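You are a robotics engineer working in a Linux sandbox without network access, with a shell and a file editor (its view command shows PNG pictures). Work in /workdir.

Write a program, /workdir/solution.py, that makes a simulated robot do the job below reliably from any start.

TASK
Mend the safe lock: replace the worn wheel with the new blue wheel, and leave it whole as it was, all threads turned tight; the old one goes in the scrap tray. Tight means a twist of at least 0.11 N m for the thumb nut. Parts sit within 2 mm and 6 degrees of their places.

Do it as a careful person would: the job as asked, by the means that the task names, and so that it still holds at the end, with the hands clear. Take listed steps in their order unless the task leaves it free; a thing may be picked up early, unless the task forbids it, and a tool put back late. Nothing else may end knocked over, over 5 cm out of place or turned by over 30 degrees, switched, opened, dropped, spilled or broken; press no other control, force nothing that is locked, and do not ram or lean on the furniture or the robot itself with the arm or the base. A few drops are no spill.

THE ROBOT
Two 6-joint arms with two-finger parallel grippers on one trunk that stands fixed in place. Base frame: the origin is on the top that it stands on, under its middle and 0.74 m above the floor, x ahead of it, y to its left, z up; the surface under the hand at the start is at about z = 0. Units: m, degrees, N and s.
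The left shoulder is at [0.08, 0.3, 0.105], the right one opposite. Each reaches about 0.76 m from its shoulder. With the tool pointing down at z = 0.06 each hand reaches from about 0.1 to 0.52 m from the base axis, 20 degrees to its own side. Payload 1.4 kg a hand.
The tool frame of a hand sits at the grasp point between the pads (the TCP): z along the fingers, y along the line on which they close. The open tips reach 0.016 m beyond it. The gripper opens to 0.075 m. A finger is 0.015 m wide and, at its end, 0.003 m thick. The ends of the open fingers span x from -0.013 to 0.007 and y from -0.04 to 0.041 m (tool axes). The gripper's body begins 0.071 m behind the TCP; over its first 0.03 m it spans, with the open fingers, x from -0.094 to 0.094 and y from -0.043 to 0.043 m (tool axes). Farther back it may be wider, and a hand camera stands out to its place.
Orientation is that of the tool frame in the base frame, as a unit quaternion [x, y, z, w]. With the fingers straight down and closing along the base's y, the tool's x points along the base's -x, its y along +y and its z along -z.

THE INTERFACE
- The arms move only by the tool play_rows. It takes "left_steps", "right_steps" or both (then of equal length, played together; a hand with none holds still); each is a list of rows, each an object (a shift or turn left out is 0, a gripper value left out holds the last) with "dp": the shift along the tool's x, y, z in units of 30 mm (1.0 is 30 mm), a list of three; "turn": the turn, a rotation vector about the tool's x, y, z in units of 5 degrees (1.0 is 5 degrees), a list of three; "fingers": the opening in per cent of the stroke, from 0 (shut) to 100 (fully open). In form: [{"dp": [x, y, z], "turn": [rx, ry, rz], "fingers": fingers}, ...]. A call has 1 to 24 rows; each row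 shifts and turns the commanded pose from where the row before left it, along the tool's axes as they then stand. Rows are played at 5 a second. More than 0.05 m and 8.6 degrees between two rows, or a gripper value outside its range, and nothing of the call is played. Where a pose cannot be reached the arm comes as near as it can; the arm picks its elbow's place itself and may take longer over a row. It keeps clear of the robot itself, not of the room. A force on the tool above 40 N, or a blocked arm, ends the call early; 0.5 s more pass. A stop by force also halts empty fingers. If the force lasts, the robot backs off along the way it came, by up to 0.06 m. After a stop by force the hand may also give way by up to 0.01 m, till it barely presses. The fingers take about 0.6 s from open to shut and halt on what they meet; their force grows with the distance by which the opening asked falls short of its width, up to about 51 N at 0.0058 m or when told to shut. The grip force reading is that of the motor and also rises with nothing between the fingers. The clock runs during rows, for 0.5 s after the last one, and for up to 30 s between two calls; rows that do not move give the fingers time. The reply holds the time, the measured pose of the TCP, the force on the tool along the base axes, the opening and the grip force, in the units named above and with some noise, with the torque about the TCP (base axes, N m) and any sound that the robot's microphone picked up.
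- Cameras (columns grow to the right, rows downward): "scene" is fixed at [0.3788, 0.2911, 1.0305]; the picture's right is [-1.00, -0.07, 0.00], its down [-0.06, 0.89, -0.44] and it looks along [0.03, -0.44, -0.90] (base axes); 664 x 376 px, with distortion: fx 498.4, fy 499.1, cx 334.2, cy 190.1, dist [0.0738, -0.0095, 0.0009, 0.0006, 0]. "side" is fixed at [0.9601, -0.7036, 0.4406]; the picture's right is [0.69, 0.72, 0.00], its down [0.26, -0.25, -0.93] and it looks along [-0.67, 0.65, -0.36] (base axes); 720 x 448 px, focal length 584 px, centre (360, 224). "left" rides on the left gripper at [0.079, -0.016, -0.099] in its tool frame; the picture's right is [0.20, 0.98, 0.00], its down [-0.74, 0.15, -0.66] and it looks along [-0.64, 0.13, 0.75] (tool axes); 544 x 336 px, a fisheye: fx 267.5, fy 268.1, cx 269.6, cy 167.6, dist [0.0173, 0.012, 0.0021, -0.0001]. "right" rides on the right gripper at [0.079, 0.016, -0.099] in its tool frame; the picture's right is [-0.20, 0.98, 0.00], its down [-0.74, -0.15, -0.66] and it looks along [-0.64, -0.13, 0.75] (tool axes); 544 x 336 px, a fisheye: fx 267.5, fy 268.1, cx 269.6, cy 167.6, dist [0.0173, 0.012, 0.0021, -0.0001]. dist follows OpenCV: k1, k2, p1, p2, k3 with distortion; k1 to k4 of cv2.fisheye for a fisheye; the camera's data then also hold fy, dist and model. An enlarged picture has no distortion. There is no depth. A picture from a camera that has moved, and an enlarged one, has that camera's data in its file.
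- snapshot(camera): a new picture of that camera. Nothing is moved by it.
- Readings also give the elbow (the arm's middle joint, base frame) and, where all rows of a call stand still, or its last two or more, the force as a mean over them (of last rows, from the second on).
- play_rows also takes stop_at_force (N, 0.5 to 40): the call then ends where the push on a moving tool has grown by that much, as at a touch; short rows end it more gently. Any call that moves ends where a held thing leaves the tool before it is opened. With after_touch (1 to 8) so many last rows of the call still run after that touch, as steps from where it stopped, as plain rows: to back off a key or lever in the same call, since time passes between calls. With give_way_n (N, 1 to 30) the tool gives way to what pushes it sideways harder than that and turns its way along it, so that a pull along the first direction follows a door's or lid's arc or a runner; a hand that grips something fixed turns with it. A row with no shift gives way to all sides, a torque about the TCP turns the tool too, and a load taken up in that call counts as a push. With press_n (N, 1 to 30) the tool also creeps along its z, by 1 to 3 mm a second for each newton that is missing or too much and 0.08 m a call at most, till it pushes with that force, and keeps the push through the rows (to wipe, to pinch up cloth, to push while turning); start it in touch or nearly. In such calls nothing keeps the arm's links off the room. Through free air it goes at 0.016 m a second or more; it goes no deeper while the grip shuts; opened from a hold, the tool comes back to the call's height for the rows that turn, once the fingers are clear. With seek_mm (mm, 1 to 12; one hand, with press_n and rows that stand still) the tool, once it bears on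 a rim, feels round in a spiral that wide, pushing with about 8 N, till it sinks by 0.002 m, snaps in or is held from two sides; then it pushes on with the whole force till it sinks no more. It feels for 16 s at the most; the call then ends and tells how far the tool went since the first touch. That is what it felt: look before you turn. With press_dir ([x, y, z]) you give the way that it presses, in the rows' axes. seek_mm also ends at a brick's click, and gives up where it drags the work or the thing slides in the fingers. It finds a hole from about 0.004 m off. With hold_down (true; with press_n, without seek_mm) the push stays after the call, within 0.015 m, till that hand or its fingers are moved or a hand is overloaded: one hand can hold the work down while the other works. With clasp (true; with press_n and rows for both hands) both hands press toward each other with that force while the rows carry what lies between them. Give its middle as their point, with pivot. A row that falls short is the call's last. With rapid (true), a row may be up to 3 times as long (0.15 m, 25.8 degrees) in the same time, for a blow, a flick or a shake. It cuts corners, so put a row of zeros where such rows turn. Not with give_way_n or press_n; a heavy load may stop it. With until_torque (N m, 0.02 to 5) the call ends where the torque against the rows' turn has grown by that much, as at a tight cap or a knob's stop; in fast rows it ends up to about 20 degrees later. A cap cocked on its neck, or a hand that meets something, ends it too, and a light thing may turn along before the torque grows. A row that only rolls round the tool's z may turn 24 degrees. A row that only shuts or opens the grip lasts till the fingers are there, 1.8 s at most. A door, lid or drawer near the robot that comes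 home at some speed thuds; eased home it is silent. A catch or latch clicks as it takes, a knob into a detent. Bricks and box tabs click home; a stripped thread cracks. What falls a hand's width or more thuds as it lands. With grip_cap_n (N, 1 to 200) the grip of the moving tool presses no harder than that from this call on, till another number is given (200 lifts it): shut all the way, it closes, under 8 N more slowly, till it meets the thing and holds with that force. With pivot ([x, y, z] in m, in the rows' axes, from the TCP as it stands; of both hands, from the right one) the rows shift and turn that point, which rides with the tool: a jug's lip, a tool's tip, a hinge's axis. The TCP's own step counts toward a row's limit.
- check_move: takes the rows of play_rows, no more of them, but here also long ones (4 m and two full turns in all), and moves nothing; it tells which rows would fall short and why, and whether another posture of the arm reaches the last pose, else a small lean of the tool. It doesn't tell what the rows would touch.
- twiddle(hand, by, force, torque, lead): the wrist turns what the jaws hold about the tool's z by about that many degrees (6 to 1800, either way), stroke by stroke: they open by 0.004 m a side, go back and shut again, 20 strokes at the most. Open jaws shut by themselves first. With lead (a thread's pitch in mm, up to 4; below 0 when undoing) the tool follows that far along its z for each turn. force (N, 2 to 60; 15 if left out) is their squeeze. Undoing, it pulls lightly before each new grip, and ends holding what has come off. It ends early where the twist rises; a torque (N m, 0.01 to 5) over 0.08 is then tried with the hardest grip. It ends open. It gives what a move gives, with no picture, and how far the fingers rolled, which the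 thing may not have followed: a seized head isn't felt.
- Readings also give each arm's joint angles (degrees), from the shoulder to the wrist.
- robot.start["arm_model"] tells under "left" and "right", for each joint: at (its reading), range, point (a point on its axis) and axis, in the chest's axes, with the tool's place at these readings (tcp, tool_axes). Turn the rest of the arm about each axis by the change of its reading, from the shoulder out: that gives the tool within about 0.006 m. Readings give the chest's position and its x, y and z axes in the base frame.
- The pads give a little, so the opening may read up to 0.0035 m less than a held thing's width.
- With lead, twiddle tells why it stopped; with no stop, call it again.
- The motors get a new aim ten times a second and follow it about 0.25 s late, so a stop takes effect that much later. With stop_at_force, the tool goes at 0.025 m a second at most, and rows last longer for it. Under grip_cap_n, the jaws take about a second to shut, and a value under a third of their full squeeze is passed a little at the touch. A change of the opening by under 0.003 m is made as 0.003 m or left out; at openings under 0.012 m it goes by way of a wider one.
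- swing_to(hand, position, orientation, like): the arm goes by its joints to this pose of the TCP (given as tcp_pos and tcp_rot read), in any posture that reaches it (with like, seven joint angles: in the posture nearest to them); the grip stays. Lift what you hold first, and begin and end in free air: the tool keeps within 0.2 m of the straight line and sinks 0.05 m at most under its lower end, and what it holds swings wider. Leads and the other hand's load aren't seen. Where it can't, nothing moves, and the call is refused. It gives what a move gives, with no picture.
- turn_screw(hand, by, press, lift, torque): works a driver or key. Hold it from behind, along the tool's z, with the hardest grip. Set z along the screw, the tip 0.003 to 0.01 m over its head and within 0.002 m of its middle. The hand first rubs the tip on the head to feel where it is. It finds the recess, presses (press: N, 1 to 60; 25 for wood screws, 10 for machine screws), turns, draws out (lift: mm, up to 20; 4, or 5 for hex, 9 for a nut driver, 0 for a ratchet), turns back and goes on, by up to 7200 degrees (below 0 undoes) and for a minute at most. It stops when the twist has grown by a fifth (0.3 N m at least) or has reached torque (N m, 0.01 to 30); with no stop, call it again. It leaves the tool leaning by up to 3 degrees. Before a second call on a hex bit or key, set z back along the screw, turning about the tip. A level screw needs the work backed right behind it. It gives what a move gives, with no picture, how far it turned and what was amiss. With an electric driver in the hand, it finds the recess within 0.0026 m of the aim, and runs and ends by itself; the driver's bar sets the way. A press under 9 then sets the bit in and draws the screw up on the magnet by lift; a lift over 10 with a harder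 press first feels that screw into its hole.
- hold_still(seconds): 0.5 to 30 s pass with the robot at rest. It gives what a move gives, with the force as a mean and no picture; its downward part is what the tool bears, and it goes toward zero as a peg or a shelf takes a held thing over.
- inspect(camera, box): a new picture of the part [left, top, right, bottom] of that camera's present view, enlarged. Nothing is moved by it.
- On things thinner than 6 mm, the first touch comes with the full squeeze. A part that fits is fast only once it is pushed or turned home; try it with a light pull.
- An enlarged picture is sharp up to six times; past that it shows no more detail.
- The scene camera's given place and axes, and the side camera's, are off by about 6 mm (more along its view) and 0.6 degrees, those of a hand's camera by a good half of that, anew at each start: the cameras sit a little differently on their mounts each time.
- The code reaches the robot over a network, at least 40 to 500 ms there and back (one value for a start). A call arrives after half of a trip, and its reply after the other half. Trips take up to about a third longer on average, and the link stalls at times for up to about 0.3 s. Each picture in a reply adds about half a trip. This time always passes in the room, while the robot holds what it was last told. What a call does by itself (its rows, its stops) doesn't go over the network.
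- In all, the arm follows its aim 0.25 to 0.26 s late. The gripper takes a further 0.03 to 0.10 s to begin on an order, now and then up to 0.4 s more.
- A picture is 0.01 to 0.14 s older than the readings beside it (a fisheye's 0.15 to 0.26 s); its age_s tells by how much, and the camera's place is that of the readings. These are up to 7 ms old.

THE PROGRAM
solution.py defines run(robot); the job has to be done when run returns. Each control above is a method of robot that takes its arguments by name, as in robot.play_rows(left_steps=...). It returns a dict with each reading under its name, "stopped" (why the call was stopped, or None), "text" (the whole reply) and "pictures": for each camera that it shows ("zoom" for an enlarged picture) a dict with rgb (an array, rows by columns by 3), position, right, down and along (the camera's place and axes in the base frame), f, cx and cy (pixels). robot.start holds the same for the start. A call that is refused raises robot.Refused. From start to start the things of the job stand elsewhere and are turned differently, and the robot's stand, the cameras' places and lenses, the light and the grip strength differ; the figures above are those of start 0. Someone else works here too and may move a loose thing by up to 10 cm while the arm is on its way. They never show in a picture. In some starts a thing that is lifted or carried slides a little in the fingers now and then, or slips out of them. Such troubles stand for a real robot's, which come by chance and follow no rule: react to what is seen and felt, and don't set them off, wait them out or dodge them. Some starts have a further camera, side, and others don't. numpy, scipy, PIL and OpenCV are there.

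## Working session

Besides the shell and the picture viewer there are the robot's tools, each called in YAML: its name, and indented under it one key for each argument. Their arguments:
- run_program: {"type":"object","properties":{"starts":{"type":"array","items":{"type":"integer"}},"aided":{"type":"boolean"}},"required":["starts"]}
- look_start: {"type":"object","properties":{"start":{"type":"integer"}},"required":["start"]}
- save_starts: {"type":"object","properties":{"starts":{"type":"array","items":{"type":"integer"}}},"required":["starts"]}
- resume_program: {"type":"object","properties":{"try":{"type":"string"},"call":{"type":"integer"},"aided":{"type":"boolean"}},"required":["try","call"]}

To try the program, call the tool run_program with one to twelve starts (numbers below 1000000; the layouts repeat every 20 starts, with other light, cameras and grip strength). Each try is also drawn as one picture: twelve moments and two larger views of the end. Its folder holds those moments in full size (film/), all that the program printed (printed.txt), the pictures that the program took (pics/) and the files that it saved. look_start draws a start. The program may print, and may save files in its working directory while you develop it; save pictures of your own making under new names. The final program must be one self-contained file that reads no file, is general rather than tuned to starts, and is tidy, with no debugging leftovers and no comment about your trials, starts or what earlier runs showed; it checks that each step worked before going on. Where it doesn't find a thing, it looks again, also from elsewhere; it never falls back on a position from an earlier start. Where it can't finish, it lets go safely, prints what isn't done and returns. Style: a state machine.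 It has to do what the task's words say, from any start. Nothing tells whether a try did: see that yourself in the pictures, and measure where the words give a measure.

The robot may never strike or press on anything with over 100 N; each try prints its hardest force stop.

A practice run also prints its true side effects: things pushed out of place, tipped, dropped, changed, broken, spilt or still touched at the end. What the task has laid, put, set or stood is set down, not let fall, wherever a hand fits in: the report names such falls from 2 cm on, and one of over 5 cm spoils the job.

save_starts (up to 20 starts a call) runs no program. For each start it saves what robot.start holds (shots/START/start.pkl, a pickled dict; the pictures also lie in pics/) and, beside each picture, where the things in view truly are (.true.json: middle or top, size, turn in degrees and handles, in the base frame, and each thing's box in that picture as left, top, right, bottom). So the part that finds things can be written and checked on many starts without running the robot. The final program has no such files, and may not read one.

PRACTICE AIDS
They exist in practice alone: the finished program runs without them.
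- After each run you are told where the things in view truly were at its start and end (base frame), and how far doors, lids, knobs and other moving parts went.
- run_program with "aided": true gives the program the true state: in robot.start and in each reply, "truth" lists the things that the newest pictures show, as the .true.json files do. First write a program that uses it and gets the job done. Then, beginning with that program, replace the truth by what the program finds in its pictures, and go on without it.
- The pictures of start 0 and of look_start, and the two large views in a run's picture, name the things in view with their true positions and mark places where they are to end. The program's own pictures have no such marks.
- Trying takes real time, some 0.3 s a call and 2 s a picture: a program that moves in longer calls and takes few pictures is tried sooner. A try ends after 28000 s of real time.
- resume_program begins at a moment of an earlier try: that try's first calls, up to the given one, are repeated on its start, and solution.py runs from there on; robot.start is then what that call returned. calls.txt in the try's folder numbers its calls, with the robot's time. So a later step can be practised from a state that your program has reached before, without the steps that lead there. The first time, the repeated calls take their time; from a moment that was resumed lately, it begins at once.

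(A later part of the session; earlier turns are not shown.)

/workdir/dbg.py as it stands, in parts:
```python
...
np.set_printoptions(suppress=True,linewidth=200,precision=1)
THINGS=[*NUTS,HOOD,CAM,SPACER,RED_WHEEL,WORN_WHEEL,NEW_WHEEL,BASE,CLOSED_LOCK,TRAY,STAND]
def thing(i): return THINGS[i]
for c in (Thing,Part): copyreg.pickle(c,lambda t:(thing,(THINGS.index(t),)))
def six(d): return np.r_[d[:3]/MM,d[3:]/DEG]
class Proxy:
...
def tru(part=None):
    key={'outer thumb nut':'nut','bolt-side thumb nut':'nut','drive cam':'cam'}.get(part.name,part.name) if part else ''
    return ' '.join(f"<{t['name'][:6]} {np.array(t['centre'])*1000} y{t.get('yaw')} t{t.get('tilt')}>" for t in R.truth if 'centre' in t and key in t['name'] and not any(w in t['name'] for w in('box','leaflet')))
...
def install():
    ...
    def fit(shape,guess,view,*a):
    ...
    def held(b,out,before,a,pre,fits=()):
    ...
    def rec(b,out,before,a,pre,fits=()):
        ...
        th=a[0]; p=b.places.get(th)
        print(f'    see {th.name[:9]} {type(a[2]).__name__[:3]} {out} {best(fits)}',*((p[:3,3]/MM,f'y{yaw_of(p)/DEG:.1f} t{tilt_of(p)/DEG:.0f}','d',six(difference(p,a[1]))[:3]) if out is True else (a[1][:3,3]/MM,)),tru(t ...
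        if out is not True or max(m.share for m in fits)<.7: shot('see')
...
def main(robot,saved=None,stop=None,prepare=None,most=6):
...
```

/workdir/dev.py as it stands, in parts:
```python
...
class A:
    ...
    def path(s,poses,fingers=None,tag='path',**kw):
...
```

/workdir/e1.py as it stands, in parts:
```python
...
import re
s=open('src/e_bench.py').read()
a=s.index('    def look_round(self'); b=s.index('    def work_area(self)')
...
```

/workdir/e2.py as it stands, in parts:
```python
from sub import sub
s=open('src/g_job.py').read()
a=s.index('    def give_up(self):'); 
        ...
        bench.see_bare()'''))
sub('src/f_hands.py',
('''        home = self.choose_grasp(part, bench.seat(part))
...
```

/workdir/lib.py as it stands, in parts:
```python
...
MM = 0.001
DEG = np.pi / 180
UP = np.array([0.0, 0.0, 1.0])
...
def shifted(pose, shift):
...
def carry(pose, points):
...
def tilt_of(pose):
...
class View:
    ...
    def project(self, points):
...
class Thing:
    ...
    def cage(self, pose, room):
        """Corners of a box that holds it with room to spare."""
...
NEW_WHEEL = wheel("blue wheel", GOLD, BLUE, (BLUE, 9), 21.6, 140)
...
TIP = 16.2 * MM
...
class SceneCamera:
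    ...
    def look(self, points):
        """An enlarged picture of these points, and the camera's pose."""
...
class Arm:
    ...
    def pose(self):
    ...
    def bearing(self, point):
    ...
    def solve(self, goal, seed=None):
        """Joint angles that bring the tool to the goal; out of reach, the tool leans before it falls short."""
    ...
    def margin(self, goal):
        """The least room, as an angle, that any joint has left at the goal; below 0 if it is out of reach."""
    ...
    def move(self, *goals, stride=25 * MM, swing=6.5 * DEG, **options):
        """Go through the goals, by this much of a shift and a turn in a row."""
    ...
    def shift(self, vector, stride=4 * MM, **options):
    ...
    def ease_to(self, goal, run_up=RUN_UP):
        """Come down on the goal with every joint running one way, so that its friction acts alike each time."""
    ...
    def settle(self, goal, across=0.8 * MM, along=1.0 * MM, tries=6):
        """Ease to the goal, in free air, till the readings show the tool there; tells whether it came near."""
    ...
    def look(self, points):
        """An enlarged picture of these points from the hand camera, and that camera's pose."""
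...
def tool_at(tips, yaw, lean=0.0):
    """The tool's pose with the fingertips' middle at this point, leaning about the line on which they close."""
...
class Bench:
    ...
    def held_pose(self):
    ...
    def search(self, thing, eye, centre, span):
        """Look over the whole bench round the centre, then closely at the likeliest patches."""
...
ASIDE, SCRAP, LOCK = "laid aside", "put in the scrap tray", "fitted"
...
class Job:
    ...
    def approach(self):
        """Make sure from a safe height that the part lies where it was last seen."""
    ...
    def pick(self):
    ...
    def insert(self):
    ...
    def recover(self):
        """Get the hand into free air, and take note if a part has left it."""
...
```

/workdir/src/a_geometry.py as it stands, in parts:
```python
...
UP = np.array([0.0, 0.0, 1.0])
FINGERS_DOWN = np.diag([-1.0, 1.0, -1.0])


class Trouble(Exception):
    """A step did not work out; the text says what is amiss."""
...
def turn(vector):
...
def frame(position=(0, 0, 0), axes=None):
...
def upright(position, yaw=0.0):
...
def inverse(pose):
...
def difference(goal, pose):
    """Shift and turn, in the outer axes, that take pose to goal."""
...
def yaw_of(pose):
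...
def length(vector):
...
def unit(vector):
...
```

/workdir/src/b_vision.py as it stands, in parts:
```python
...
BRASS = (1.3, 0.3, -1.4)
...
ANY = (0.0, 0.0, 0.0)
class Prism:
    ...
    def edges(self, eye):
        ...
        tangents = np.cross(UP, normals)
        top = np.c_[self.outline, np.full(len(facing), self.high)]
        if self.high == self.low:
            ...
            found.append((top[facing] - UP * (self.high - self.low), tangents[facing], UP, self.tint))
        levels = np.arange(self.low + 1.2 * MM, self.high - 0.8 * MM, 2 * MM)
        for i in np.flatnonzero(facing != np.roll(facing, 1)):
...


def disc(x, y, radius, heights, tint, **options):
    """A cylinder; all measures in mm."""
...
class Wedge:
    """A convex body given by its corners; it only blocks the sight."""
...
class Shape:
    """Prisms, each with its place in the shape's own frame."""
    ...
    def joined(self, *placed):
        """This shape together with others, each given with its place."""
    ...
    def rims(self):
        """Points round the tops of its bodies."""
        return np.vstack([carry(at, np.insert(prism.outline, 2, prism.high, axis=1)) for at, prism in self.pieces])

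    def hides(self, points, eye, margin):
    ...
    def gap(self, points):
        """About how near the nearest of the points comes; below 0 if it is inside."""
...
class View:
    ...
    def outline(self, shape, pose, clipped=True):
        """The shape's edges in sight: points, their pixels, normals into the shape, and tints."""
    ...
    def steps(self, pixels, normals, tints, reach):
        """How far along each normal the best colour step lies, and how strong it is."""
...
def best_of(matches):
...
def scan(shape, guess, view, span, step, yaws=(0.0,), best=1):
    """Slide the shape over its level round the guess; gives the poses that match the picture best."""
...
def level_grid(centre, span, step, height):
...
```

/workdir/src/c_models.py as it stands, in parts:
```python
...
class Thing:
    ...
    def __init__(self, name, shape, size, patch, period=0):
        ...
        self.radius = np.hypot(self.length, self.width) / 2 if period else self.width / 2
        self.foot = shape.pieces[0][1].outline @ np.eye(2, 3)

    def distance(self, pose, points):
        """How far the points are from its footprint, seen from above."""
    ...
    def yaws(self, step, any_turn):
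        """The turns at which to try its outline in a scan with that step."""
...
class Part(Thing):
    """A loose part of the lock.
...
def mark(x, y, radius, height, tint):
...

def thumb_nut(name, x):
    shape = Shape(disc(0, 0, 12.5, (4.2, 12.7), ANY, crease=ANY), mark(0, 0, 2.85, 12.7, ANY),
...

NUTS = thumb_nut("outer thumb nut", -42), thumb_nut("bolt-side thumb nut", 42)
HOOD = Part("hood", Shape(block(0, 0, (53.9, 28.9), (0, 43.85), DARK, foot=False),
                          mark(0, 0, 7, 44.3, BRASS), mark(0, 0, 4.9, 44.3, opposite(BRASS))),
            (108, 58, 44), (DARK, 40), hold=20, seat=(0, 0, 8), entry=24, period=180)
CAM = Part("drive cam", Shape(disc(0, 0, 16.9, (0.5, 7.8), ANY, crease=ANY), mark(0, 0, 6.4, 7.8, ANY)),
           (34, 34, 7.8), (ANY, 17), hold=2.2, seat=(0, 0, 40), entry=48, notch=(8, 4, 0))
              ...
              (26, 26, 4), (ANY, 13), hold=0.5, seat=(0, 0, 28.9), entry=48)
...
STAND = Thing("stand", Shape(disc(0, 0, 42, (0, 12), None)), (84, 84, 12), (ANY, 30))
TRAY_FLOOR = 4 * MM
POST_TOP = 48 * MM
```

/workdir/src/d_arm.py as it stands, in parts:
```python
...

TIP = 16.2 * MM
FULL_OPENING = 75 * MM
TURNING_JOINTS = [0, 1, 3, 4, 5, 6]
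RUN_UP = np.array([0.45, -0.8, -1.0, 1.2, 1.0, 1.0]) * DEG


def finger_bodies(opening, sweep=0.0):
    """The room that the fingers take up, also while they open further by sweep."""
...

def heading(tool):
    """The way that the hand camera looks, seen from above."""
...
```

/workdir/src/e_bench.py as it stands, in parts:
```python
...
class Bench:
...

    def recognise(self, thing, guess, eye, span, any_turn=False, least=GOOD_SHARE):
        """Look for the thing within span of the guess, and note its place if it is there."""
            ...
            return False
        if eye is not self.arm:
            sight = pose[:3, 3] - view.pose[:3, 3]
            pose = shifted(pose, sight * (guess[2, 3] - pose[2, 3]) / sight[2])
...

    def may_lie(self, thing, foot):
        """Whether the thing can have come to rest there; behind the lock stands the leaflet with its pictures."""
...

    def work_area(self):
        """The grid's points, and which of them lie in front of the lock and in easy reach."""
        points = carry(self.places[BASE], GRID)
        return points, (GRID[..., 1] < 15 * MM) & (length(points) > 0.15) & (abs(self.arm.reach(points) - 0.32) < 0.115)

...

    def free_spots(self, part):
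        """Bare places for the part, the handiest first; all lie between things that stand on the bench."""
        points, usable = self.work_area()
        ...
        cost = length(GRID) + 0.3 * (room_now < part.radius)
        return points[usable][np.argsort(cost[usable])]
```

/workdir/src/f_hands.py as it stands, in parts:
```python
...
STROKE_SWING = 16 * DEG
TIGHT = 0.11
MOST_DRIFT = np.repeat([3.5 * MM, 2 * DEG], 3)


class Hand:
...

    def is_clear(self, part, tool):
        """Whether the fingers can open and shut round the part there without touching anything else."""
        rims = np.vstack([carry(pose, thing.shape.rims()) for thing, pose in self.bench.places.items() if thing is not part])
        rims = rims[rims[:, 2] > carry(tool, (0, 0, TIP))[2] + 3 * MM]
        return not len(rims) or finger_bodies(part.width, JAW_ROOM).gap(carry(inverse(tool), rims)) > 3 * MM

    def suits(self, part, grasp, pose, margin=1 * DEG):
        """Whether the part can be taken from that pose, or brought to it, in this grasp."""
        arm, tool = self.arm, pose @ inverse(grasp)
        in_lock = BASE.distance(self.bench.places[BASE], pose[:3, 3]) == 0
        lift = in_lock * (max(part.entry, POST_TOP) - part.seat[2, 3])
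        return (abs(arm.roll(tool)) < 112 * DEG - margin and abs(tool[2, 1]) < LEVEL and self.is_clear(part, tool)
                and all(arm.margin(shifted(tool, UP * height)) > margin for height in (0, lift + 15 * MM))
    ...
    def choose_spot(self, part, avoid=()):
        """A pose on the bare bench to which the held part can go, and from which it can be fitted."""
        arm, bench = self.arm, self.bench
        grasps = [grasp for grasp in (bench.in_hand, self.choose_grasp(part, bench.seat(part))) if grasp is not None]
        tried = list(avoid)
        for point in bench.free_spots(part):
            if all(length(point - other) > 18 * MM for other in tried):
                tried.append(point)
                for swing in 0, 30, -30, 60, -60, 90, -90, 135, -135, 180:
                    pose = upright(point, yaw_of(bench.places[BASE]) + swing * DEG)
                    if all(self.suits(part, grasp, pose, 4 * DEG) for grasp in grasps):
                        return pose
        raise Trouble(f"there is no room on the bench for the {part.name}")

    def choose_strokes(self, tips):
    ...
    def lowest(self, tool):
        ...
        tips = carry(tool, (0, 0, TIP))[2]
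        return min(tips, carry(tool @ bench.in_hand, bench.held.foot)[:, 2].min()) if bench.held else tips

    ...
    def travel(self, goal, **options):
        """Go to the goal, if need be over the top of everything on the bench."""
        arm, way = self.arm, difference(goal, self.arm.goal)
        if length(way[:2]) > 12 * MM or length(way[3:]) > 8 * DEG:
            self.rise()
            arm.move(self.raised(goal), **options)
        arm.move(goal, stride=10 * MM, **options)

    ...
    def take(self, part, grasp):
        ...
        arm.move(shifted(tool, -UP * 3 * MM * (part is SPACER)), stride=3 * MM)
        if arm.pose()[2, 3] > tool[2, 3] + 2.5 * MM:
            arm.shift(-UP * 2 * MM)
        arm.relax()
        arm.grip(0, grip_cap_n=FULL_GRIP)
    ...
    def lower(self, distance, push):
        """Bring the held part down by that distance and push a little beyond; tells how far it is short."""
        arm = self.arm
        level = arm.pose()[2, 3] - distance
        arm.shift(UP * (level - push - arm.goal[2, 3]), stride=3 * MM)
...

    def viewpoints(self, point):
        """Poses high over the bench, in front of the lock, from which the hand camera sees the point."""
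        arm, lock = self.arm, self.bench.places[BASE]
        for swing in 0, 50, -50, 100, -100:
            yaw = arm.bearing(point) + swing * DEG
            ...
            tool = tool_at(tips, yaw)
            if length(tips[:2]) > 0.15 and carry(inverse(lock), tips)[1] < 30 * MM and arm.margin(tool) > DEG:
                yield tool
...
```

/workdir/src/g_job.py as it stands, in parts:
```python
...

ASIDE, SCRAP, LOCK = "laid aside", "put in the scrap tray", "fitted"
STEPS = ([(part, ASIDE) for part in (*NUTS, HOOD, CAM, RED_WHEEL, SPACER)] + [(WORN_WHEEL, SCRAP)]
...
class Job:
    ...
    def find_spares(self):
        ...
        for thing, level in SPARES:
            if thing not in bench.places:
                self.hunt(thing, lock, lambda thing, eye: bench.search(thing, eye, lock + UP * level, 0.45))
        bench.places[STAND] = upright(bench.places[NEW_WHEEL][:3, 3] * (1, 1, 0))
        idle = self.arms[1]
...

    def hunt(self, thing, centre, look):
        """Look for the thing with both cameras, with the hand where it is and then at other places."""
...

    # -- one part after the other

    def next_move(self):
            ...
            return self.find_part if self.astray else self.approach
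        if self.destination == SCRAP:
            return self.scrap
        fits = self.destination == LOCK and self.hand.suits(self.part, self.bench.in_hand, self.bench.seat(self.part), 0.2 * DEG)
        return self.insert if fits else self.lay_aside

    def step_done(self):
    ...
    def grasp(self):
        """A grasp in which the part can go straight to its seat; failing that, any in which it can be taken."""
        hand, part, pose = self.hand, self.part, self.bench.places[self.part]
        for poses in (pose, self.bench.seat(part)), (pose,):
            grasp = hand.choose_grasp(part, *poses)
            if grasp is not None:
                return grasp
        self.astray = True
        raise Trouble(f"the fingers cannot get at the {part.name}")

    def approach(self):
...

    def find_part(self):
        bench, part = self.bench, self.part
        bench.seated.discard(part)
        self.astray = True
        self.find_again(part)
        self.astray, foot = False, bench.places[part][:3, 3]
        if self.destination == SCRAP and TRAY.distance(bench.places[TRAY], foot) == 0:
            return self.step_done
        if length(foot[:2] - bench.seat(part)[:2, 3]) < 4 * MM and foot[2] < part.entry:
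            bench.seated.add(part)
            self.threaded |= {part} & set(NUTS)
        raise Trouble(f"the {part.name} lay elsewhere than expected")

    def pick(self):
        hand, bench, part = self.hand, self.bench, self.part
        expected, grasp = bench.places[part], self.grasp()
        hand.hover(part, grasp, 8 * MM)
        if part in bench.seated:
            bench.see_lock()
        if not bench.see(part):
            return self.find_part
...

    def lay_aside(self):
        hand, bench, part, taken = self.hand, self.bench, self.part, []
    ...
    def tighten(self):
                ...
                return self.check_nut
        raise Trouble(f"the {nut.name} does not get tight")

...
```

```bash
cd /workdir; cat > solution.py <<'E'
import sys; sys.path.insert(0,'/workdir')
import dbg
from dbg import *
def prepare(job,R):
    arm,hand=job.arm,job.hand
    job.recover()
    p=np.array([.33,.43,0]); b=arm.bearing(p)
    for lean in (0,-30,-38,-46,-54,40,48,56):
        yaw=b+(90 if lean>=0 else -90)*DEG
        tool=tool_at(p+UP*.06,yaw,lean*DEG)
        print('lean',lean,'margin',round(arm.margin(tool)/DEG,1),round(arm.margin(shifted(tool,-UP*.06))/DEG,1),end=' ')
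        arm.move(shifted(tool,UP*.04),opening=0.03); arm.move(tool,stride=8*MM); arm.settle(tool,2*MM,2*MM)
        for k in range(24):
            arm.shift(-UP*3*MM)
            if arm.pose()[2,3]-arm.goal[2,3]>6*MM: break
        P=arm.pose()
        print('tips',carry(P,(0,0,TIP))/MM,'corners',[round(carry(P,(x*MM,0,TIP))[2]/MM,1) for x in(-5.5,6.4)],'tilt',round(tilt_of(P)/DEG,1),'F',arm.reply['left_force'],arm.reply['left_moment'])
        if lean in(-46,48): cv2.imwrite(f'l{lean}.png',R.inspect(camera='scene',box=[300,80,480,260])['pictures']['zoom']['rgb'][...,::-1])
        arm.move(shifted(tool,UP*.04),stride=10*MM)
def run(robot):
    dbg.main(robot,saved='/workdir/runs/030_start56/st/168.pkl',prepare=prepare,stop=lambda j,n:True)
E
```

```text
(no output)
```

resume_program:
  try: "030_start56"
  call: 168
  aided: true

```text
start 56: the program ran to its end; ended at 436 s after 191 calls; force stops 0; side effects: none; picture: runs/031_start56/film.png
truly, at the start (base frame, m): blue wheel middle [0.53, 0.389, 0.016], turned -135.0 degrees; lock hood middle [0.41, 0.198, 0.03], turned -135.0 degrees; thumb nut middle [0.44, 0.228, 0.058], turned -135.0 degrees; thumb nut middle [0.38, 0.168, 0.058], turned -135.0 degrees; scrap top [0.177, 0.007, 0.004], turned -135.0 degrees; relocker box middle [0.311, -0.41, 0.035], turned -135.0 degrees; leaflet middle [0.593, 0.109, 0.133], turned -143.0 degrees; scrap tray middle [0.177, 0.007, 0.015], turned -135.0 degrees
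truly, at the end (base frame, m): blue wheel middle [0.53, 0.389, 0.016], turned -135.0 degrees; lock hood middle [0.41, 0.198, 0.03], turned -135.0 degrees; thumb nut middle [0.285, 0.309, 0.007], turned 179.0 degrees; thumb nut middle [0.38, 0.168, 0.058], turned -135.0 degrees; scrap top [0.177, 0.007, 0.004], turned -135.0 degrees; relocker box middle [0.311, -0.41, 0.035], turned -135.0 degrees; leaflet middle [0.593, 0.109, 0.133], turned -143.0 degrees; scrap tray middle [0.177, 0.007, 0.015], turned -135.0 degrees
END t 435.4 calls 358
```

```bash
cd /workdir; cat runs/031*/log.txt | cut -c1-170; rm -f v/m.png; python3 -c "
import cv2,numpy as np,glob
cv2.imwrite('v/m.png',np.hstack([cv2.resize(cv2.imread(f),(450,450)) for f in sorted(glob.glob('runs/031*/l*.png'))]))"
```

```text
lean 0 margin 23.8 27.6 tips [329.8 430.8   0.3] corners [np.float64(0.2), np.float64(0.3)] tilt 0.3 F [0.3, 0.4, 6.8] [0.02, 0.22, 0.01]
lean -30 margin 17.6 30.1 tips [331.3 431.4   5.1] corners [np.float64(2.3), np.float64(8.3)] tilt 30.2 F [1.2, -2.3, 6.1] [-0.06, -0.05, 0.0]
lean -38 margin 14.3 26.2 tips [330.1 430.6   6.6] corners [np.float64(3.3), np.float64(10.6)] tilt 38.1 F [2.1, -2.4, 5.3] [0.01, -0.01, -0.03]
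lean -46 margin 10.2 21.4 tips [328.6 431.3  21. ] corners [np.float64(17.1), np.float64(25.6)] tilt 45.9 F [1.1, -1.3, 6.8] [-0.6, -0.38, 0.03]
lean -54 margin 5.2 15.5 tips [329.1 431.1  37.5] corners [np.float64(33.0), np.float64(42.7)] tilt 54.1 F [0.9, -1.9, 7.1] [-0.5, -0.4, -0.12]
lean 40 margin -0.7 -0.7 tips [331.  430.6   4.8] corners [np.float64(8.3), np.float64(0.7)] tilt 39.7 F [-0.8, -1.0, 7.9] [0.01, -0.07, -0.01]
lean 48 margin -5.8 -5.8 tips [331.9 429.3   6.1] corners [np.float64(10.0), np.float64(1.6)] tilt 44.7 F [0.6, -1.0, 6.0] [-0.01, 0.0, -0.03]
lean 56 margin -11.0 -11.0 tips [331.2 430.3   6.4] corners [np.float64(10.6), np.float64(1.5)] tilt 49.5 F [-0.8, -1.0, 7.6] [-0.04, -0.06, 0.0]
[recover outer thumb nut] t=435 call=358 cpu=1
END t 435.4 calls 358
<blue w [530. 389.  16.] y-135.0 t0> <lock h [410. 198.  30.] y-135.0 t0> <thumb  [285. 309.   7.] y179.0 t180> <thumb  [380. 168.  58.] y-135.0 t0> <scrap  [177.   7.  1
```

View /workdir/v/m.png

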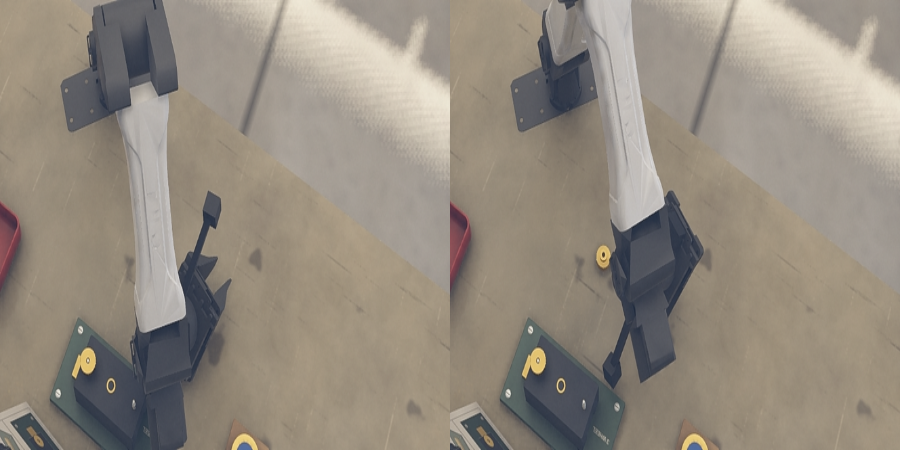

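```bash
cd /workdir
cat > solution.py <<'E'
import sys; sys.path.insert(0,'/workdir')
import dbg
from dbg import *
def prepare(job,R):
    arm,hand=job.arm,job.hand
    job.recover()
    job.steps=[(NEW_WHEEL,LOCK)]; job.astray=False; job.approach(); job.pick()
    p=np.array([.42,.42,.25]); b=arm.bearing(p)
    arm.move(tool_at(p,b,50*DEG))
    for lean,q in ((100,(.52,.45,.38)),(135,(.48,.44,.5))):
        tool=tool_at(np.array(q),b,lean*DEG); print('margin',arm.solve(tool,arm.posture)); arm.move(tool)
    arm.ease_to(tool)
    pic,_=job.bench.scene.look(NEW_WHEEL.cage(job.bench.held_pose(),20*MM)); cv2.imwrite('under.png',pic['rgb'][...,::-1])
    cv2.imwrite('wide.png',R.snapshot(camera='scene')['pictures']['scene']['rgb'][...,::-1])
def run(robot):
    dbg.main(robot,saved='/workdir/runs/030_start56/st/168.pkl',prepare=prepare,stop=lambda j,n:True)
E
```

```text
(no output)
```

resume_program:
  try: "030_start56"
  call: 168
  aided: true

```text
start 56: the program ran to its end; ended at 284 s after 31 calls; force stops 0; side effects: sl blue is still touched; picture: runs/032_start56/film.png
truly, at the start (base frame, m): blue wheel middle [0.53, 0.389, 0.016], turned -135.0 degrees; lock hood middle [0.41, 0.198, 0.03], turned -135.0 degrees; thumb nut middle [0.44, 0.228, 0.058], turned -135.0 degrees; thumb nut middle [0.38, 0.168, 0.058], turned -135.0 degrees; scrap top [0.177, 0.007, 0.004], turned -135.0 degrees; relocker box middle [0.311, -0.41, 0.035], turned -135.0 degrees; leaflet middle [0.593, 0.109, 0.133], turned -143.0 degrees; scrap tray middle [0.177, 0.007, 0.015], turned -135.0 degrees
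truly, at the end (base frame, m): blue wheel middle [0.497, 0.434, 0.495], turned 68.0 degrees; lock hood middle [0.41, 0.198, 0.03], turned -135.0 degrees; thumb nut middle [0.285, 0.309, 0.007], turned 179.0 degrees; thumb nut middle [0.38, 0.168, 0.058], turned -135.0 degrees; scrap top [0.177, 0.007, 0.004], turned -135.0 degrees; relocker box middle [0.311, -0.41, 0.035], turned -135.0 degrees; scrap tray middle [0.177, 0.007, 0.015], turned -135.0 degrees
END t 283.9 calls 198
```

```bash
cd /workdir; cat runs/032*/log.txt | cut -c1-170; rm -f v/m.png; python3 -c "
import cv2,numpy as np,glob
a=cv2.imread(glob.glob('runs/032*/under.png')[0]); b=cv2.imread(glob.glob('runs/032*/wide.png')[0]); print(a.shape)
cv2.imwrite('v/m.png',np.hstack([cv2.resize(a,(376,376)),b]))"
```

```text
    see blue whee Arm True 0.95/166 n0.0 [517.1 398.4  11.8] y-134.6 t0 d [ 2.5 -0.4 -0.2] <blue w [530. 389.  16.] y-135.0 t0> #176
    see blue whee Arm True 0.98/170 n0.5 [516.9 399.4  12.1] y-134.1 t0 d [-0.2  1.   0.4] <blue w [530. 389.  16.] y-135.0 t0> #181
    grip 44.4 tips [518.5 399.5  18. ] h 82 tilt 0 F [-2.4, -0.9, -0.2]
    held 0.90/141 n0.0 [ 0.6  0.1 -0.4 -0.3  0.6  0. ] #192
margin (array([-0.3, -0.2,  1.9, -0.4,  1.6,  0.1]), array([-0.,  0., -0.,  0.,  0.,  0.]))
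margin (array([-0.3, -0.1,  2. , -1.1,  1.6,  0. ]), array([ 0., -0., -0.,  0.,  0.,  0.]))
[recover blue wheel] t=284 call=198 cpu=6
END t 283.9 calls 198
<blue w [497. 434. 495.] y68.0 t134> <lock h [410. 198.  30.] y-135.0 t0> <thumb  [285. 309.   7.] y179.0 t180> <thumb  [380. 168.  58.] y-135.0 t0> <scrap  [177.   7.  1
(377, 664, 3)
```

View /workdir/v/m.png

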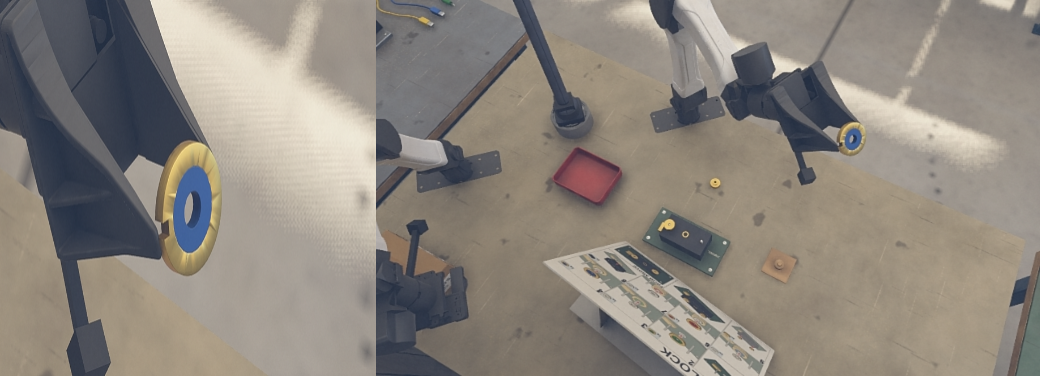

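```bash
cd /workdir; cat > st.py <<'E'
"""per-run statistics from the logs"""
import sys,glob,re,numpy as np
hold={'outer':4,'bolt-':4,'hood':20,'drive':2.2,'red w':1.5,'space':.5,'worn ':1.5,'blue ':1.5}
for pat in sys.argv[1:]:
  for f in sorted(glob.glob(f'runs/{pat}*/log.txt')):
    L=open(f).read().split('\n'); deep=[]; pecks=[]; low=[]; state=''; tight=[]
    for l in L:
        if l.startswith('['):
            state=l[1:l.index(']')]
            if state.startswith('insert'): pecks.append(0)
        m=re.match(r'\s+see (.{4,9}?) Arm True ([\d.]+)/(\d+).*?\[([^\]]*)\]',l)
        if m:
            z=float(m[4].split()[2]); name=m[1][:5]
            if float(m[2])<.72: low.append(f'{name}:{m[2]}')
        m=re.match(r'\s+(lock|held) ([\d.]+)/(\d+)',l)
        if m and float(m[2])<.72: low.append(f'{m[1]}:{m[2]}/{m[3]}')
        m=re.match(r'\s+grip ([\d.]+) tips \[([^\]]*)\]',l)
        if m and state.startswith('pick'): deep.append(round(float(m[2].split()[2])-z-hold.get(name,0)))
        if 'lower drift' in l: pecks[-1]+=1
        m=re.search(r'turned with ([\d.]+)',l)
        if m: tight.append(m[1])
    print(f.split('/')[1],'high',''.join(f'{d:2d}' for d in deep),'| pecks',*pecks,'| tight',*tight,'| low',*low[:7],len(low))
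E
python3 st.py 029 030
```

```text
029_start20 high  0 0 1 1 2 0 0 2 1-3 0 2 | pecks 1 1 1 1 1 1 2 3 | tight 0.29 0.33 | low held:0.68/50 1
029_start8 high  0 0 1 0 0 1 0 2 0 1 3 1 | pecks 1 1 1 1 1 2 3 | tight 0.36 0.41 | low held:0.70/52 1
030_start10 high  1 1 2 0 2 0 1 0 0 1 1 2 | pecks 1 1 2 1 1 2 1 | tight 0.26 0.34 | low held:0.57/57 1
030_start35 high  2 3 1 0 2 0 1 0 3 0 1 2 | pecks 1 1 1 1 1 1 1 | tight 0.27 0.24 | low 0
030_start46 high  2 1 1 0 1 1 0 0 0 0 1 1 0 | pecks 1 1 1 1 1 1 1 | tight 0.28 0.25 | low scrap:0.60 1
030_start56 high  2 2-1 1 0 1-2 1 0 1 2 2 | pecks 1 2 1 1 1 1 | tight | low outer:0.70 held:0.67/47 held:0.66/67 3
```

```bash
cd /workdir; cat > e3.py <<'E'
from sub import sub
def between(path,a,b,new):
    s=open(path).read(); i=s.index(a); j=s.index(b,i); open(path,'w').write(s[:i]+new+s[j:])
between('src/b_vision.py','        top = np.c_[self.outline, np.full(len(facing), self.high)]','        levels = np.arange(self.low',
'''        found = []
        for level, up in (self.high, 1), (self.low, -1):
            rim = np.c_[self.outline, np.full(len(facing), level)]
            if self.high == self.low:
                return [(rim, tangents, -normals, self.tint)]
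            if (eye[2] - level) * up > 0:
                found += [(rim[side], tangents[side], -normals[side], tint)
                          for side, tint in ((~facing, self.tint), (facing, self.crease))]
            elif self.foot or up > 0:
                found.append((rim[facing], tangents[facing], -up * UP, self.tint))
''')
sub('src/b_vision.py',
('''        """Points round the tops of its bodies."""
        return np.vstack([carry(at, np.insert(prism.outline, 2, prism.high, axis=1)) for at, prism in self.pieces])
''','''        """Points round the ends of its bodies."""
        return np.vstack([carry(at, np.insert(prism.outline, 2, level, axis=1))
                          for at, prism in self.pieces for level in (prism.low, prism.high)])
'''))
sub('src/c_models.py',
('''        self.foot = shape.pieces[0][1].outline @ np.eye(2, 3)
''',''))
between('src/c_models.py','def thumb_nut(name, x):','HOOD = Part(',
'''class FallenNut(Part):
    """A thumb nut that has come to rest some other way up.

    rest: the nut's pose in this frame; grasps: those from which the hand can tip it toward upright.
    """

    def __init__(self, name, rest, size, hold, period, grasps):
        super().__init__(name, Shape().joined((NUT_SHAPE, rest)), size, (BRASS, 12), hold, (0, 0, 0), 65, None, period)
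        self.axis, self.grasps = rest[:3, 2], grasps


NUT_SHAPE = Shape(disc(0, 0, 12.5, (4.2, 12.7), ANY, crease=ANY), disc(0, 0, 7, (0, 4.2), ANY, crease=ANY),
                  mark(0, 0, 2.85, 12.7, ANY), mark(0, 0, 2.85, 0, ANY))
NUTS = [Part(name, NUT_SHAPE, (25, 25, 12.7), (BRASS, 12), hold=4, seat=(x, 0, 52), entry=65)
        for name, x in (("outer thumb nut", -42), ("bolt-side thumb nut", 42))]
FALLEN_NUTS = [
    FallenNut("thumb nut on its head", frame(UP * 12.7 * MM, turn((0, np.pi, 0))), (25, 25, 12.7), 1.2, 0,
              [inverse(upright((0, 0, 0), yaw * DEG) @ tool_at(np.array([-3, 0, 4.3]) * MM, 0, -34 * DEG))
               for yaw in range(0, 360, 20)]),
    FallenNut("thumb nut on its rim", frame(np.array([-8.45, 0, 12.5]) * MM, turn((0, np.pi / 2, 0))), (17, 25, 25), 8, 360,
              [inverse(tool_at(UP * 8 * MM, 0, lean * DEG)) for lean in (-15, 0)])]
''')
s=open('src/d_arm.py').read(); i=s.index('def heading(tool):'); tail=s[i:]
open('src/d_arm.py','w').write(s[:i].rstrip()+'\n')
sub('src/d_arm.py',('TIP = 16.2 * MM\n',''))
sub('src/a_geometry.py',('FINGERS_DOWN = np.diag([-1.0, 1.0, -1.0])\n','FINGERS_DOWN = np.diag([-1.0, 1.0, -1.0])\nTIP = 16.2 * MM\n'))
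open('src/a_geometry.py','a').write('\n\n'+tail.rstrip()+'\n')
sub('src/c_models.py',('''TRAY_FLOOR = 4 * MM
POST_TOP = 48 * MM
''','''TRAY_FLOOR = 4 * MM
POST_TOP = 48 * MM


def forms_of(thing):
    """The thing itself, then the other ways in which it can lie."""
    if thing in FALLEN_NUTS:
        return [thing, NUTS[0]] + [form for form in FALLEN_NUTS if form is not thing]
    return [thing] + FALLEN_NUTS * (thing in NUTS)
'''))

between('src/e_bench.py','    def recognise(self','        if eye is not self.arm:\n            sight',
'''    def match(self, thing, guess, view, eye, span, any_turn):
        """The best fit of the thing's outline within span of the guess."""
        step = max(span / 16, thing.radius / 35, 0.6 * MM)

        def best_near(start, sway):
            slack = (5, 5, 4 if eye is self.arm else 10, sway, sway, 5 if thing.period else 0.01)
            return best_of(fit(thing.shape, pose, view, slack, 2 * MM + step)
                           for pose in scan(thing.shape, start, view, span, step, thing.yaws(step, any_turn), best=2))

        level = best_near(upright(guess[:3, 3], yaw_of(guess)), 0.7)
        aslant = best_near(guess, 4) if tilt_of(guess) > LEVEL else level
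        return aslant if aslant.share > level.share + 0.08 else level

    def recognise(self, thing, guess, eye, span, any_turn=False, least=GOOD_SHARE):
        """Look for the thing within span of the guess, and note its place if it is there."""
        view = self.view(eye, thing.cage(guess, span + any_turn * (thing.radius - thing.width / 2)), forms_of(thing)[:1])
        pose, share, count = match = self.match(thing, guess, view, eye, span, any_turn)
        if share < least or count < 0.35 * len(view.outline(thing.shape, pose, clipped=False)[0]):
            return False
        rivals = (self.match(form, guess, view, eye, span + 5 * MM, True) for form in forms_of(thing)[1:] if eye is self.arm)
        if best_of([match, *rivals]) is not match:
            return False
'''.replace('forms_of(thing)[:1]','[thing]'))
between('src/e_bench.py','    def may_lie(self','    def work_area(self)',
'''    def behind_lock(self, points):
        """How far the points lie from the lock's middle line toward the leaflet, which stands behind it."""
        return carry(inverse(self.places[BASE]), points)[..., 1]

    def may_lie(self, thing, foot):
        """Whether the thing can have come to rest there."""
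        highest = BASE.height + 4 * MM if BASE.distance(self.places[BASE], foot) < thing.radius else 20 * MM
        taken = any(length((foot - pose[:3, 3]) * (1, 1, 2)) < 8 * MM
                    for other, pose in self.places.items() if isinstance(other, Part) and other is not thing)
        return -8 * MM < foot[2] < highest and (thing is TRAY or self.behind_lock(foot) < 70 * MM) and not taken

    def look_round(self, thing, eye, centre):
        """Look on the bench and the lock for a thing that was moved or has dropped; gives the form in which it lies."""
        lock, yaw = self.places[BASE][:3, 3], yaw_of(self.places[BASE])
        step, near = max(2 * MM, thing.radius / 14), eye is self.arm
        view = self.view(eye, level_grid(centre, SEARCH_SPAN, SEARCH_SPAN / 2, 0.0).reshape(-1, 3))
        areas = [(centre + UP * 2 * MM, SEARCH_SPAN, 6)]
        if near and length(centre - lock) < SEARCH_SPAN and thing is not TRAY:
            areas += [(lock + UP * level * MM, 70 * MM, 2) for level in (8, 21, 36, 52)]
        aslant = [turn(UP * k * 60 * DEG) @ (25 * DEG, 0, 0) for k in range(6)]
        for forms, leans, sway in [(forms_of(thing), [np.zeros(3)], 0.7)] + [([thing], aslant, 15)] * near:
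            candidates = []
            for form, (middle, span, count) in itertools.product(forms, areas):
                slack = (8, 8, 4, sway, sway, 8 if form.period else 0.01)
                for guess in scan(form.shape, upright(middle, yaw), view, span, step, form.yaws(step, True), count):
                    rough = best_of(fit(form.shape, guess @ frame(axes=turn(lean)), view, slack, 5 * MM) for lean in leans)
                    pose, share, hits = fit(form.shape, rough.pose, view, slack, 3 * MM)
                    facing = unit(view.pose[:3, 3] - pose[:3, 3]) @ pose[:3, 2]
                    if share > 0.5 and hits > 30 and facing > 0.45 and self.may_lie(form, pose[:3, 3]):
                        candidates.append((hits * share, form, pose))
            for _, form, pose in sorted(candidates, key=lambda one: -one[0])[:2 + len(forms)]:
                if self.recognise(form, pose, eye, 5 * MM, least=0.75):
                    return form
        return None

''')
sub('src/e_bench.py',
('(GRID[..., 1] < 15 * MM)','(GRID[..., 1] < 5 * MM)'))

between('src/f_hands.py','    def is_clear(self','    def suits(self',
'''    def is_clear(self, part, tool):
        """Whether the fingers can open and shut round the part there without the hand touching anything else."""
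        bench = self.bench
        rims = np.vstack([carry(pose, thing.shape.rims()) for thing, pose in bench.places.items() if thing is not part])
        rims = rims[rims[:, 2] > carry(tool, (0, 0, TIP))[2] + 3 * MM]
        corners = carry(tool, HAND_CORNERS * MM)
        if tilt_of(tool) > 15 * DEG and (bench.behind_lock(corners) - corners[:, 2] / 2).max() > 55 * MM:
            return False
        room = finger_bodies(part.width, JAW_ROOM).joined((HAND_BODY, np.eye(4)))
        return not len(rims) or room.gap(carry(inverse(tool), rims)) > 3 * MM

''')
sub('src/d_arm.py',('''RUN_UP = np.array([0.45, -0.8, -1.0, 1.2, 1.0, 1.0]) * DEG
''','''RUN_UP = np.array([0.45, -0.8, -1.0, 1.2, 1.0, 1.0]) * DEG
HAND_CORNERS = np.array([(x, y, z) for x in (-94, 94) for y, z in ((-43, -71), (43, -71), (-90, -220), (90, -220))])
HAND_BODY = Shape(Wedge(HAND_CORNERS))
'''))
sub('src/f_hands.py',
('TIGHT = 0.11\n','TIGHT = 0.11\nTIPPING_LEAN = 47 * DEG\n'),
('''        grasps = [grasp for grasp in (bench.in_hand, self.choose_grasp(part, bench.seat(part))) if grasp is not None]
        tried = list(avoid)
        for point in bench.free_spots(part):
            if all(length(point - other) > 18 * MM for other in tried):
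                tried.append(point)
                for swing in 0, 30, -30, 60, -60, 90, -90, 135, -135, 180:
                    pose = upright(point, yaw_of(bench.places[BASE]) + swing * DEG)
                    if all(self.suits(part, grasp, pose, 4 * DEG) for grasp in grasps):
                        return pose
        raise Trouble(f"there is no room on the bench for the {part.name}")
''','''        onward = part.grasps if part in FALLEN_NUTS else [self.choose_grasp(part, bench.seat(part))]
        for point in bench.free_spots(part, avoid):
            for swing in 0, 30, -30, 60, -60, 90, -90, 135, -135, 180:
                pose = upright(point, yaw_of(bench.places[BASE]) + swing * DEG)
                if self.suits(part, bench.in_hand, pose, 4 * DEG) and any(
                        grasp is None or self.suits(part, grasp, pose, 4 * DEG) for grasp in onward):
                    return pose
        raise Trouble(f"there is no room on the bench for the {part.name}")
'''),
('''        """A pose on the bare bench to which the held part can go, and from which it can be fitted."""
        arm, bench = self.arm, self.bench
''','''        """A pose on the bare bench to which the held part can go, and from which it can be taken further."""
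        bench = self.bench
'''),
('carry(tool @ bench.in_hand, bench.held.foot)','carry(tool @ bench.in_hand, bench.held.shape.rims())'),
('''        """Go to the goal, if need be over the top of everything on the bench."""
        arm, way = self.arm, difference(goal, self.arm.goal)
        if length(way[:2]) > 12 * MM or length(way[3:]) > 8 * DEG:
            self.rise()
            arm.move(self.raised(goal), **options)
''','''        """Go to the goal, if need be over the top of everything on the bench, and not round behind the lock."""
        arm, bench, way = self.arm, self.bench, difference(goal, self.arm.goal)
        if length(way[:2]) > 12 * MM or length(way[3:]) > 8 * DEG:
            self.rise()
            limit = max(0, bench.behind_lock(arm.goal[:3, 3]), bench.behind_lock(goal[:3, 3]))
            arm.move(*(shifted(tool, -bench.places[BASE][:3, 1] * max(0, bench.behind_lock(tool[:3, 3]) - limit))
                       for tool in arm.route(arm.goal, self.raised(goal), 25 * MM, 6.5 * DEG)),
                     stride=45 * MM, swing=8 * DEG, **options)
'''),
('''        if arm.pose()[2, 3] > tool[2, 3] + 2.5 * MM:
            arm.shift(-UP * 2 * MM)
''','''        for _ in range(3):
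            if arm.pose()[2, 3] > tool[2, 3] + 1.5 * MM:
                arm.shift(-UP * 2 * MM)
'''),
('''    def viewpoints(self, point):''','''    def can_tip(self):
        """Whether leaning the hand outward would turn the held, fallen nut far enough toward upright."""
        axis = self.bench.held.axis
        return (tool_at(np.zeros(3), 0, TIPPING_LEAN) @ self.bench.in_hand)[2, :3] @ axis > axis[2] + 0.65

    def tip(self):
        """Set the held, fallen nut down with the hand leaning far outward, so that it settles a quarter turn further."""
        arm, bench, nut = self.arm, self.bench, self.bench.held
        for point, roll in itertools.product(bench.free_spots(HOOD), (0, 25, -25)):
            yaw = arm.bearing(point) + roll * DEG
            tool = tool_at(point, yaw, TIPPING_LEAN)
            tool = shifted(tool, -UP * self.lowest(tool))
            if (arm.reach(point) > 0.3 and self.is_clear(nut, tool) and arm.margin(tool) > 3 * DEG
                    and arm.margin(tool_at(point + UP * 0.05, yaw)) > 3 * DEG and not arm.fouls_robot(tool)):
                self.travel(shifted(tool, UP * 12 * MM))
                arm.settle(shifted(tool, UP * 8 * MM), 3 * MM, 3 * MM)
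                self.lower(self.lowest(arm.pose()), 5 * MM)
                self.let_go()
                self.travel(tool_at(point + UP * CLEAR_HEIGHT, yaw))
                return
        raise Trouble(f"there is no room on the bench to tip the {nut.name}")

    def viewpoints(self, point):'''),
('''        arm, lock = self.arm, self.bench.places[BASE]
        for swing in 0, 50''','''        arm = self.arm
        for swing in 0, 50'''),
('carry(inverse(lock), tips)[1] < 30 * MM','self.bench.behind_lock(tips) < 30 * MM'))
sub('src/e_bench.py',
('''    def free_spots(self, part):
        """Bare places for the part, the handiest first; all lie between things that stand on the bench."""''',
'''    def free_spots(self, part, avoid=()):
        """Bare places for the part, the handiest first; all lie between things that stand on the bench."""'''),
('''        return points[usable][np.argsort(cost[usable])]''','''        given = list(avoid)
        for point in points[usable][np.argsort(cost[usable])]:
            if all(length(point - other) > 18 * MM for other in given):
                given.append(point)
                yield point'''))

sub('src/g_job.py',
('ASIDE, SCRAP, LOCK = "laid aside", "put in the scrap tray", "fitted"','ASIDE, SCRAP, LOCK, UPRIGHT = "laid aside", "put in the scrap tray", "fitted", "turned upright"'),
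('''            if thing not in bench.places:
                self.hunt(thing, lock, lambda thing, eye: bench.search(thing, eye, lock + UP * level, 0.45))
''','''            if thing not in bench.places and not any(
                    bench.search(thing, eye, lock + UP * level, 0.45) for eye in self.outlooks(lock)):
                raise Trouble(f"the {thing.name} is nowhere to be seen")
'''),
('''        if self.destination == SCRAP:
            return self.scrap
''','''        if self.destination == SCRAP:
            return self.scrap
        if self.destination == UPRIGHT and self.hand.can_tip():
            return self.tip
'''),
('''        for poses in (pose, self.bench.seat(part)), (pose,):
            grasp = hand.choose_grasp(part, *poses)
            if grasp is not None:
                return grasp
        self.astray = True
        raise Trouble(f"the fingers cannot get at the {part.name}")
''','''        if part in FALLEN_NUTS:
            grasp = next((grasp for grasp in part.grasps if hand.suits(part, grasp, pose)), None)
        else:
            grasp = hand.choose_grasp(part, pose, self.bench.seat(part))
        if grasp is None:
            grasp = hand.choose_grasp(part, pose)
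        if grasp is None:
            self.astray = True
            raise Trouble(f"the fingers cannot get at the {part.name}")
        return grasp
'''),
('"""A grasp in which the part can go straight to its seat; failing that, any in which it can be taken."""','"""A grasp in which the part can go straight on; failing that, any in which it can be taken."""'),
('''    def lay_aside(self):''','''    def tip(self):
        self.hand.tip()
        return self.find_part

    def lay_aside(self):'''),
('''        raise Trouble(f"the {nut.name} does not get tight")''','''        self.steps.insert(0, (nut, ASIDE))
        raise Trouble(f"the {nut.name} does not get tight")'''))
between('src/g_job.py','    def hunt(self','    # -- one part after',
'''    def outlooks(self, centre):
        """Offers the cameras in turn, with the hand where it is and then at other places round the centre."""
        self.hand.rise()
        for tool in [None, *self.hand.viewpoints(centre), self.home]:
            if tool is not None:
                self.hand.travel(tool, opening=None if self.bench.held else FULL_OPENING)
            yield from (self.arm, self.bench.scene)

    def find_again(self, thing):
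        """Look for the thing round its last place, then farther off; gives the form in which it lies."""
        bench = self.bench
        last = bench.places.pop(thing)
        ring = [turn(UP * k * 60 * DEG) @ (1.5 * SEARCH_SPAN, 0, 0) for k in range(6)]
        try:
            for centre in last[:3, 3] * (1, 1, 0) + [np.zeros(3), *ring]:
                for eye in self.outlooks(centre) if bench.behind_lock(centre) < SEARCH_SPAN else ():
                    form = bench.look_round(thing, eye, centre)
                    if form:
                        return form
        finally:
            bench.places.setdefault(thing, last)
        raise Trouble(f"the {thing.name} is nowhere to be seen")

''')
between('src/g_job.py','    def find_part(self):','    def pick(self):',
'''    def find_part(self):
        bench = self.bench
        if self.destination == UPRIGHT:
            fallen, _ = self.steps.pop(0)
            bench.places[self.part] = bench.places.pop(fallen)
        part, self.astray = self.part, True
        bench.seated.discard(part)
        form = self.find_again(part)
        self.astray, foot = False, bench.places[form][:3, 3]
        if form is not part:
            del bench.places[part]
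            self.steps.insert(0, (form, UPRIGHT))
        elif self.destination == SCRAP and TRAY.distance(bench.places[TRAY], foot) == 0:
            return self.step_done
        elif length(foot[:2] - bench.seat(part)[:2, 3]) < 4 * MM and foot[2] < part.entry:
            bench.seated.add(part)
            self.threaded |= {part} & set(NUTS)
        raise Trouble(f"the {form.name} lay elsewhere than expected")

''')
sub('dbg.py',('THINGS=[*NUTS,HOOD,CAM,SPACER,RED_WHEEL,WORN_WHEEL,NEW_WHEEL,BASE,CLOSED_LOCK,TRAY,STAND]','THINGS=[*NUTS,HOOD,CAM,SPACER,RED_WHEEL,WORN_WHEEL,NEW_WHEEL,BASE,CLOSED_LOCK,TRAY,STAND,*FALLEN_NUTS]'),
('for c in (Thing,Part):','for c in (Thing,Part,FallenNut):'),
("'drive cam':'cam'}.get(part.name,part.name)","'drive cam':'cam'}.get(part.name,'nut' if 'nut' in part.name else part.name)"),
("{th.name[:9]}","{th.name[:9] if th not in FALLEN_NUTS else 'nut '+th.name[-4:]}"),('most=6','most=10'))
E
python3 e3.py && ./build.sh && cat > t23.py <<'E'
import dbg,time,sys
from tools import *
b=Bench.__new__(Bench); b.arm=object()
for run,call in [('030_start56',c) for c in (161,168,175,178,196,643,648)]+[('029_start8',c) for c in (168,604,608,741,890)]+[('029_start20',c) for c in (770,920)]:
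    v,d=vw(run,call); g=d['places'][d['subjects'][0]]
    if call in(161,168): g=upright((.27,.32,0))
    g=upright(g[:3,3]*(1,1,g[2,3]>.02),yaw_of(g))
    t=time.time(); ms=[b.match(f,g,v,b.arm,.012,True) for f in forms_of(NUTS[0])]
    print(run,call,*[f'{m.share:.2f}/{m.count} z{m.pose[2,3]*1000:.1f}' for m in ms],sep='  ',end=f'  {time.time()-t:.1f}s\n')
E
python3 t23.py
```

```text
030_start56  161  0.78/107 z-6.3  0.77/136 z-2.2  0.26/43 z-1.2  1.6s
030_start56  168  0.93/83 z-6.5  0.89/83 z-3.0  0.44/14 z-1.3  1.3s
030_start56  175  0.74/102 z-6.1  0.75/132 z-2.0  0.29/44 z-5.6  1.5s
030_start56  178  0.81/110 z-4.9  0.75/132 z-1.1  0.22/25 z-0.3  1.6s
030_start56  196  0.82/111 z-4.5  0.75/132 z-0.5  0.39/56 z-6.0  1.5s
030_start56  643  0.76/104 z-4.9  0.75/132 z-0.9  0.27/45 z0.2  1.5s
030_start56  648  0.81/110 z-4.1  0.74/130 z-0.1  0.46/65 z-5.7  1.6s
029_start8  168  0.00/0 z0.0  0.00/0 z0.0  0.00/0 z0.0  1.2s
029_start8  604  0.92/125 z-0.8  0.58/102 z3.2  0.22/37 z3.4  1.5s
029_start8  608  0.97/132 z0.7  0.62/108 z4.9  0.40/58 z0.3  1.6s
029_start8  741  0.96/130 z51.9  0.62/109 z56.1  0.47/54 z47.9  1.6s
029_start8  890  0.96/130 z52.1  0.62/109 z56.4  0.39/55 z50.7  1.6s
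029_start20  770  0.97/133 z51.9  0.63/111 z56.1  0.43/42 z45.8  1.7s
029_start20  920  0.93/127 z52.4  0.62/110 z56.5  0.60/79 z53.5  1.8s
```

```bash
cd /workdir; rm -f v/m.png; cat > t24.py <<'E'
import dbg,time,sys
from tools import *
b=Bench.__new__(Bench); b.arm=object(); ims=[]
for run,call in [('030_start56',c) for c in (178,643)]:
    v,d=vw(run,call); g=d['places'][d['subjects'][0]]
    g=upright(g[:3,3]*(1,1,0),yaw_of(g)); f=FALLEN_NUTS[0]
    m=b.match(f,g,v,b.arm,.012,True); x,y=(v.project(m.pose[:3,3]+UP*.006)*2).astype(int)
    ims.append(draw(v,(f.shape,m.pose),scale=2)[max(0,y-220):y+220,max(0,x-220):x+220][...,::-1])
v,d=vw('029_start8',168); print(d['subjects'][0].name,d['places'][d['subjects'][0]][:3,3],d['state'],d['hand'],[t.name for t in d['places']])
cv2.imwrite('v/m.png',np.hstack([cv2.resize(i,(440,440)) for i in ims]))
E
python3 t24.py
```

```text
outer thumb nut [0.2 0.1 0. ] lay_aside True ['lock', 'bolt-side thumb nut', 'hood', 'drive cam', 'red wheel', 'spacer', 'worn wheel', 'scrap tray', 'blue wheel', 'stand', 'outer thumb nut']
```

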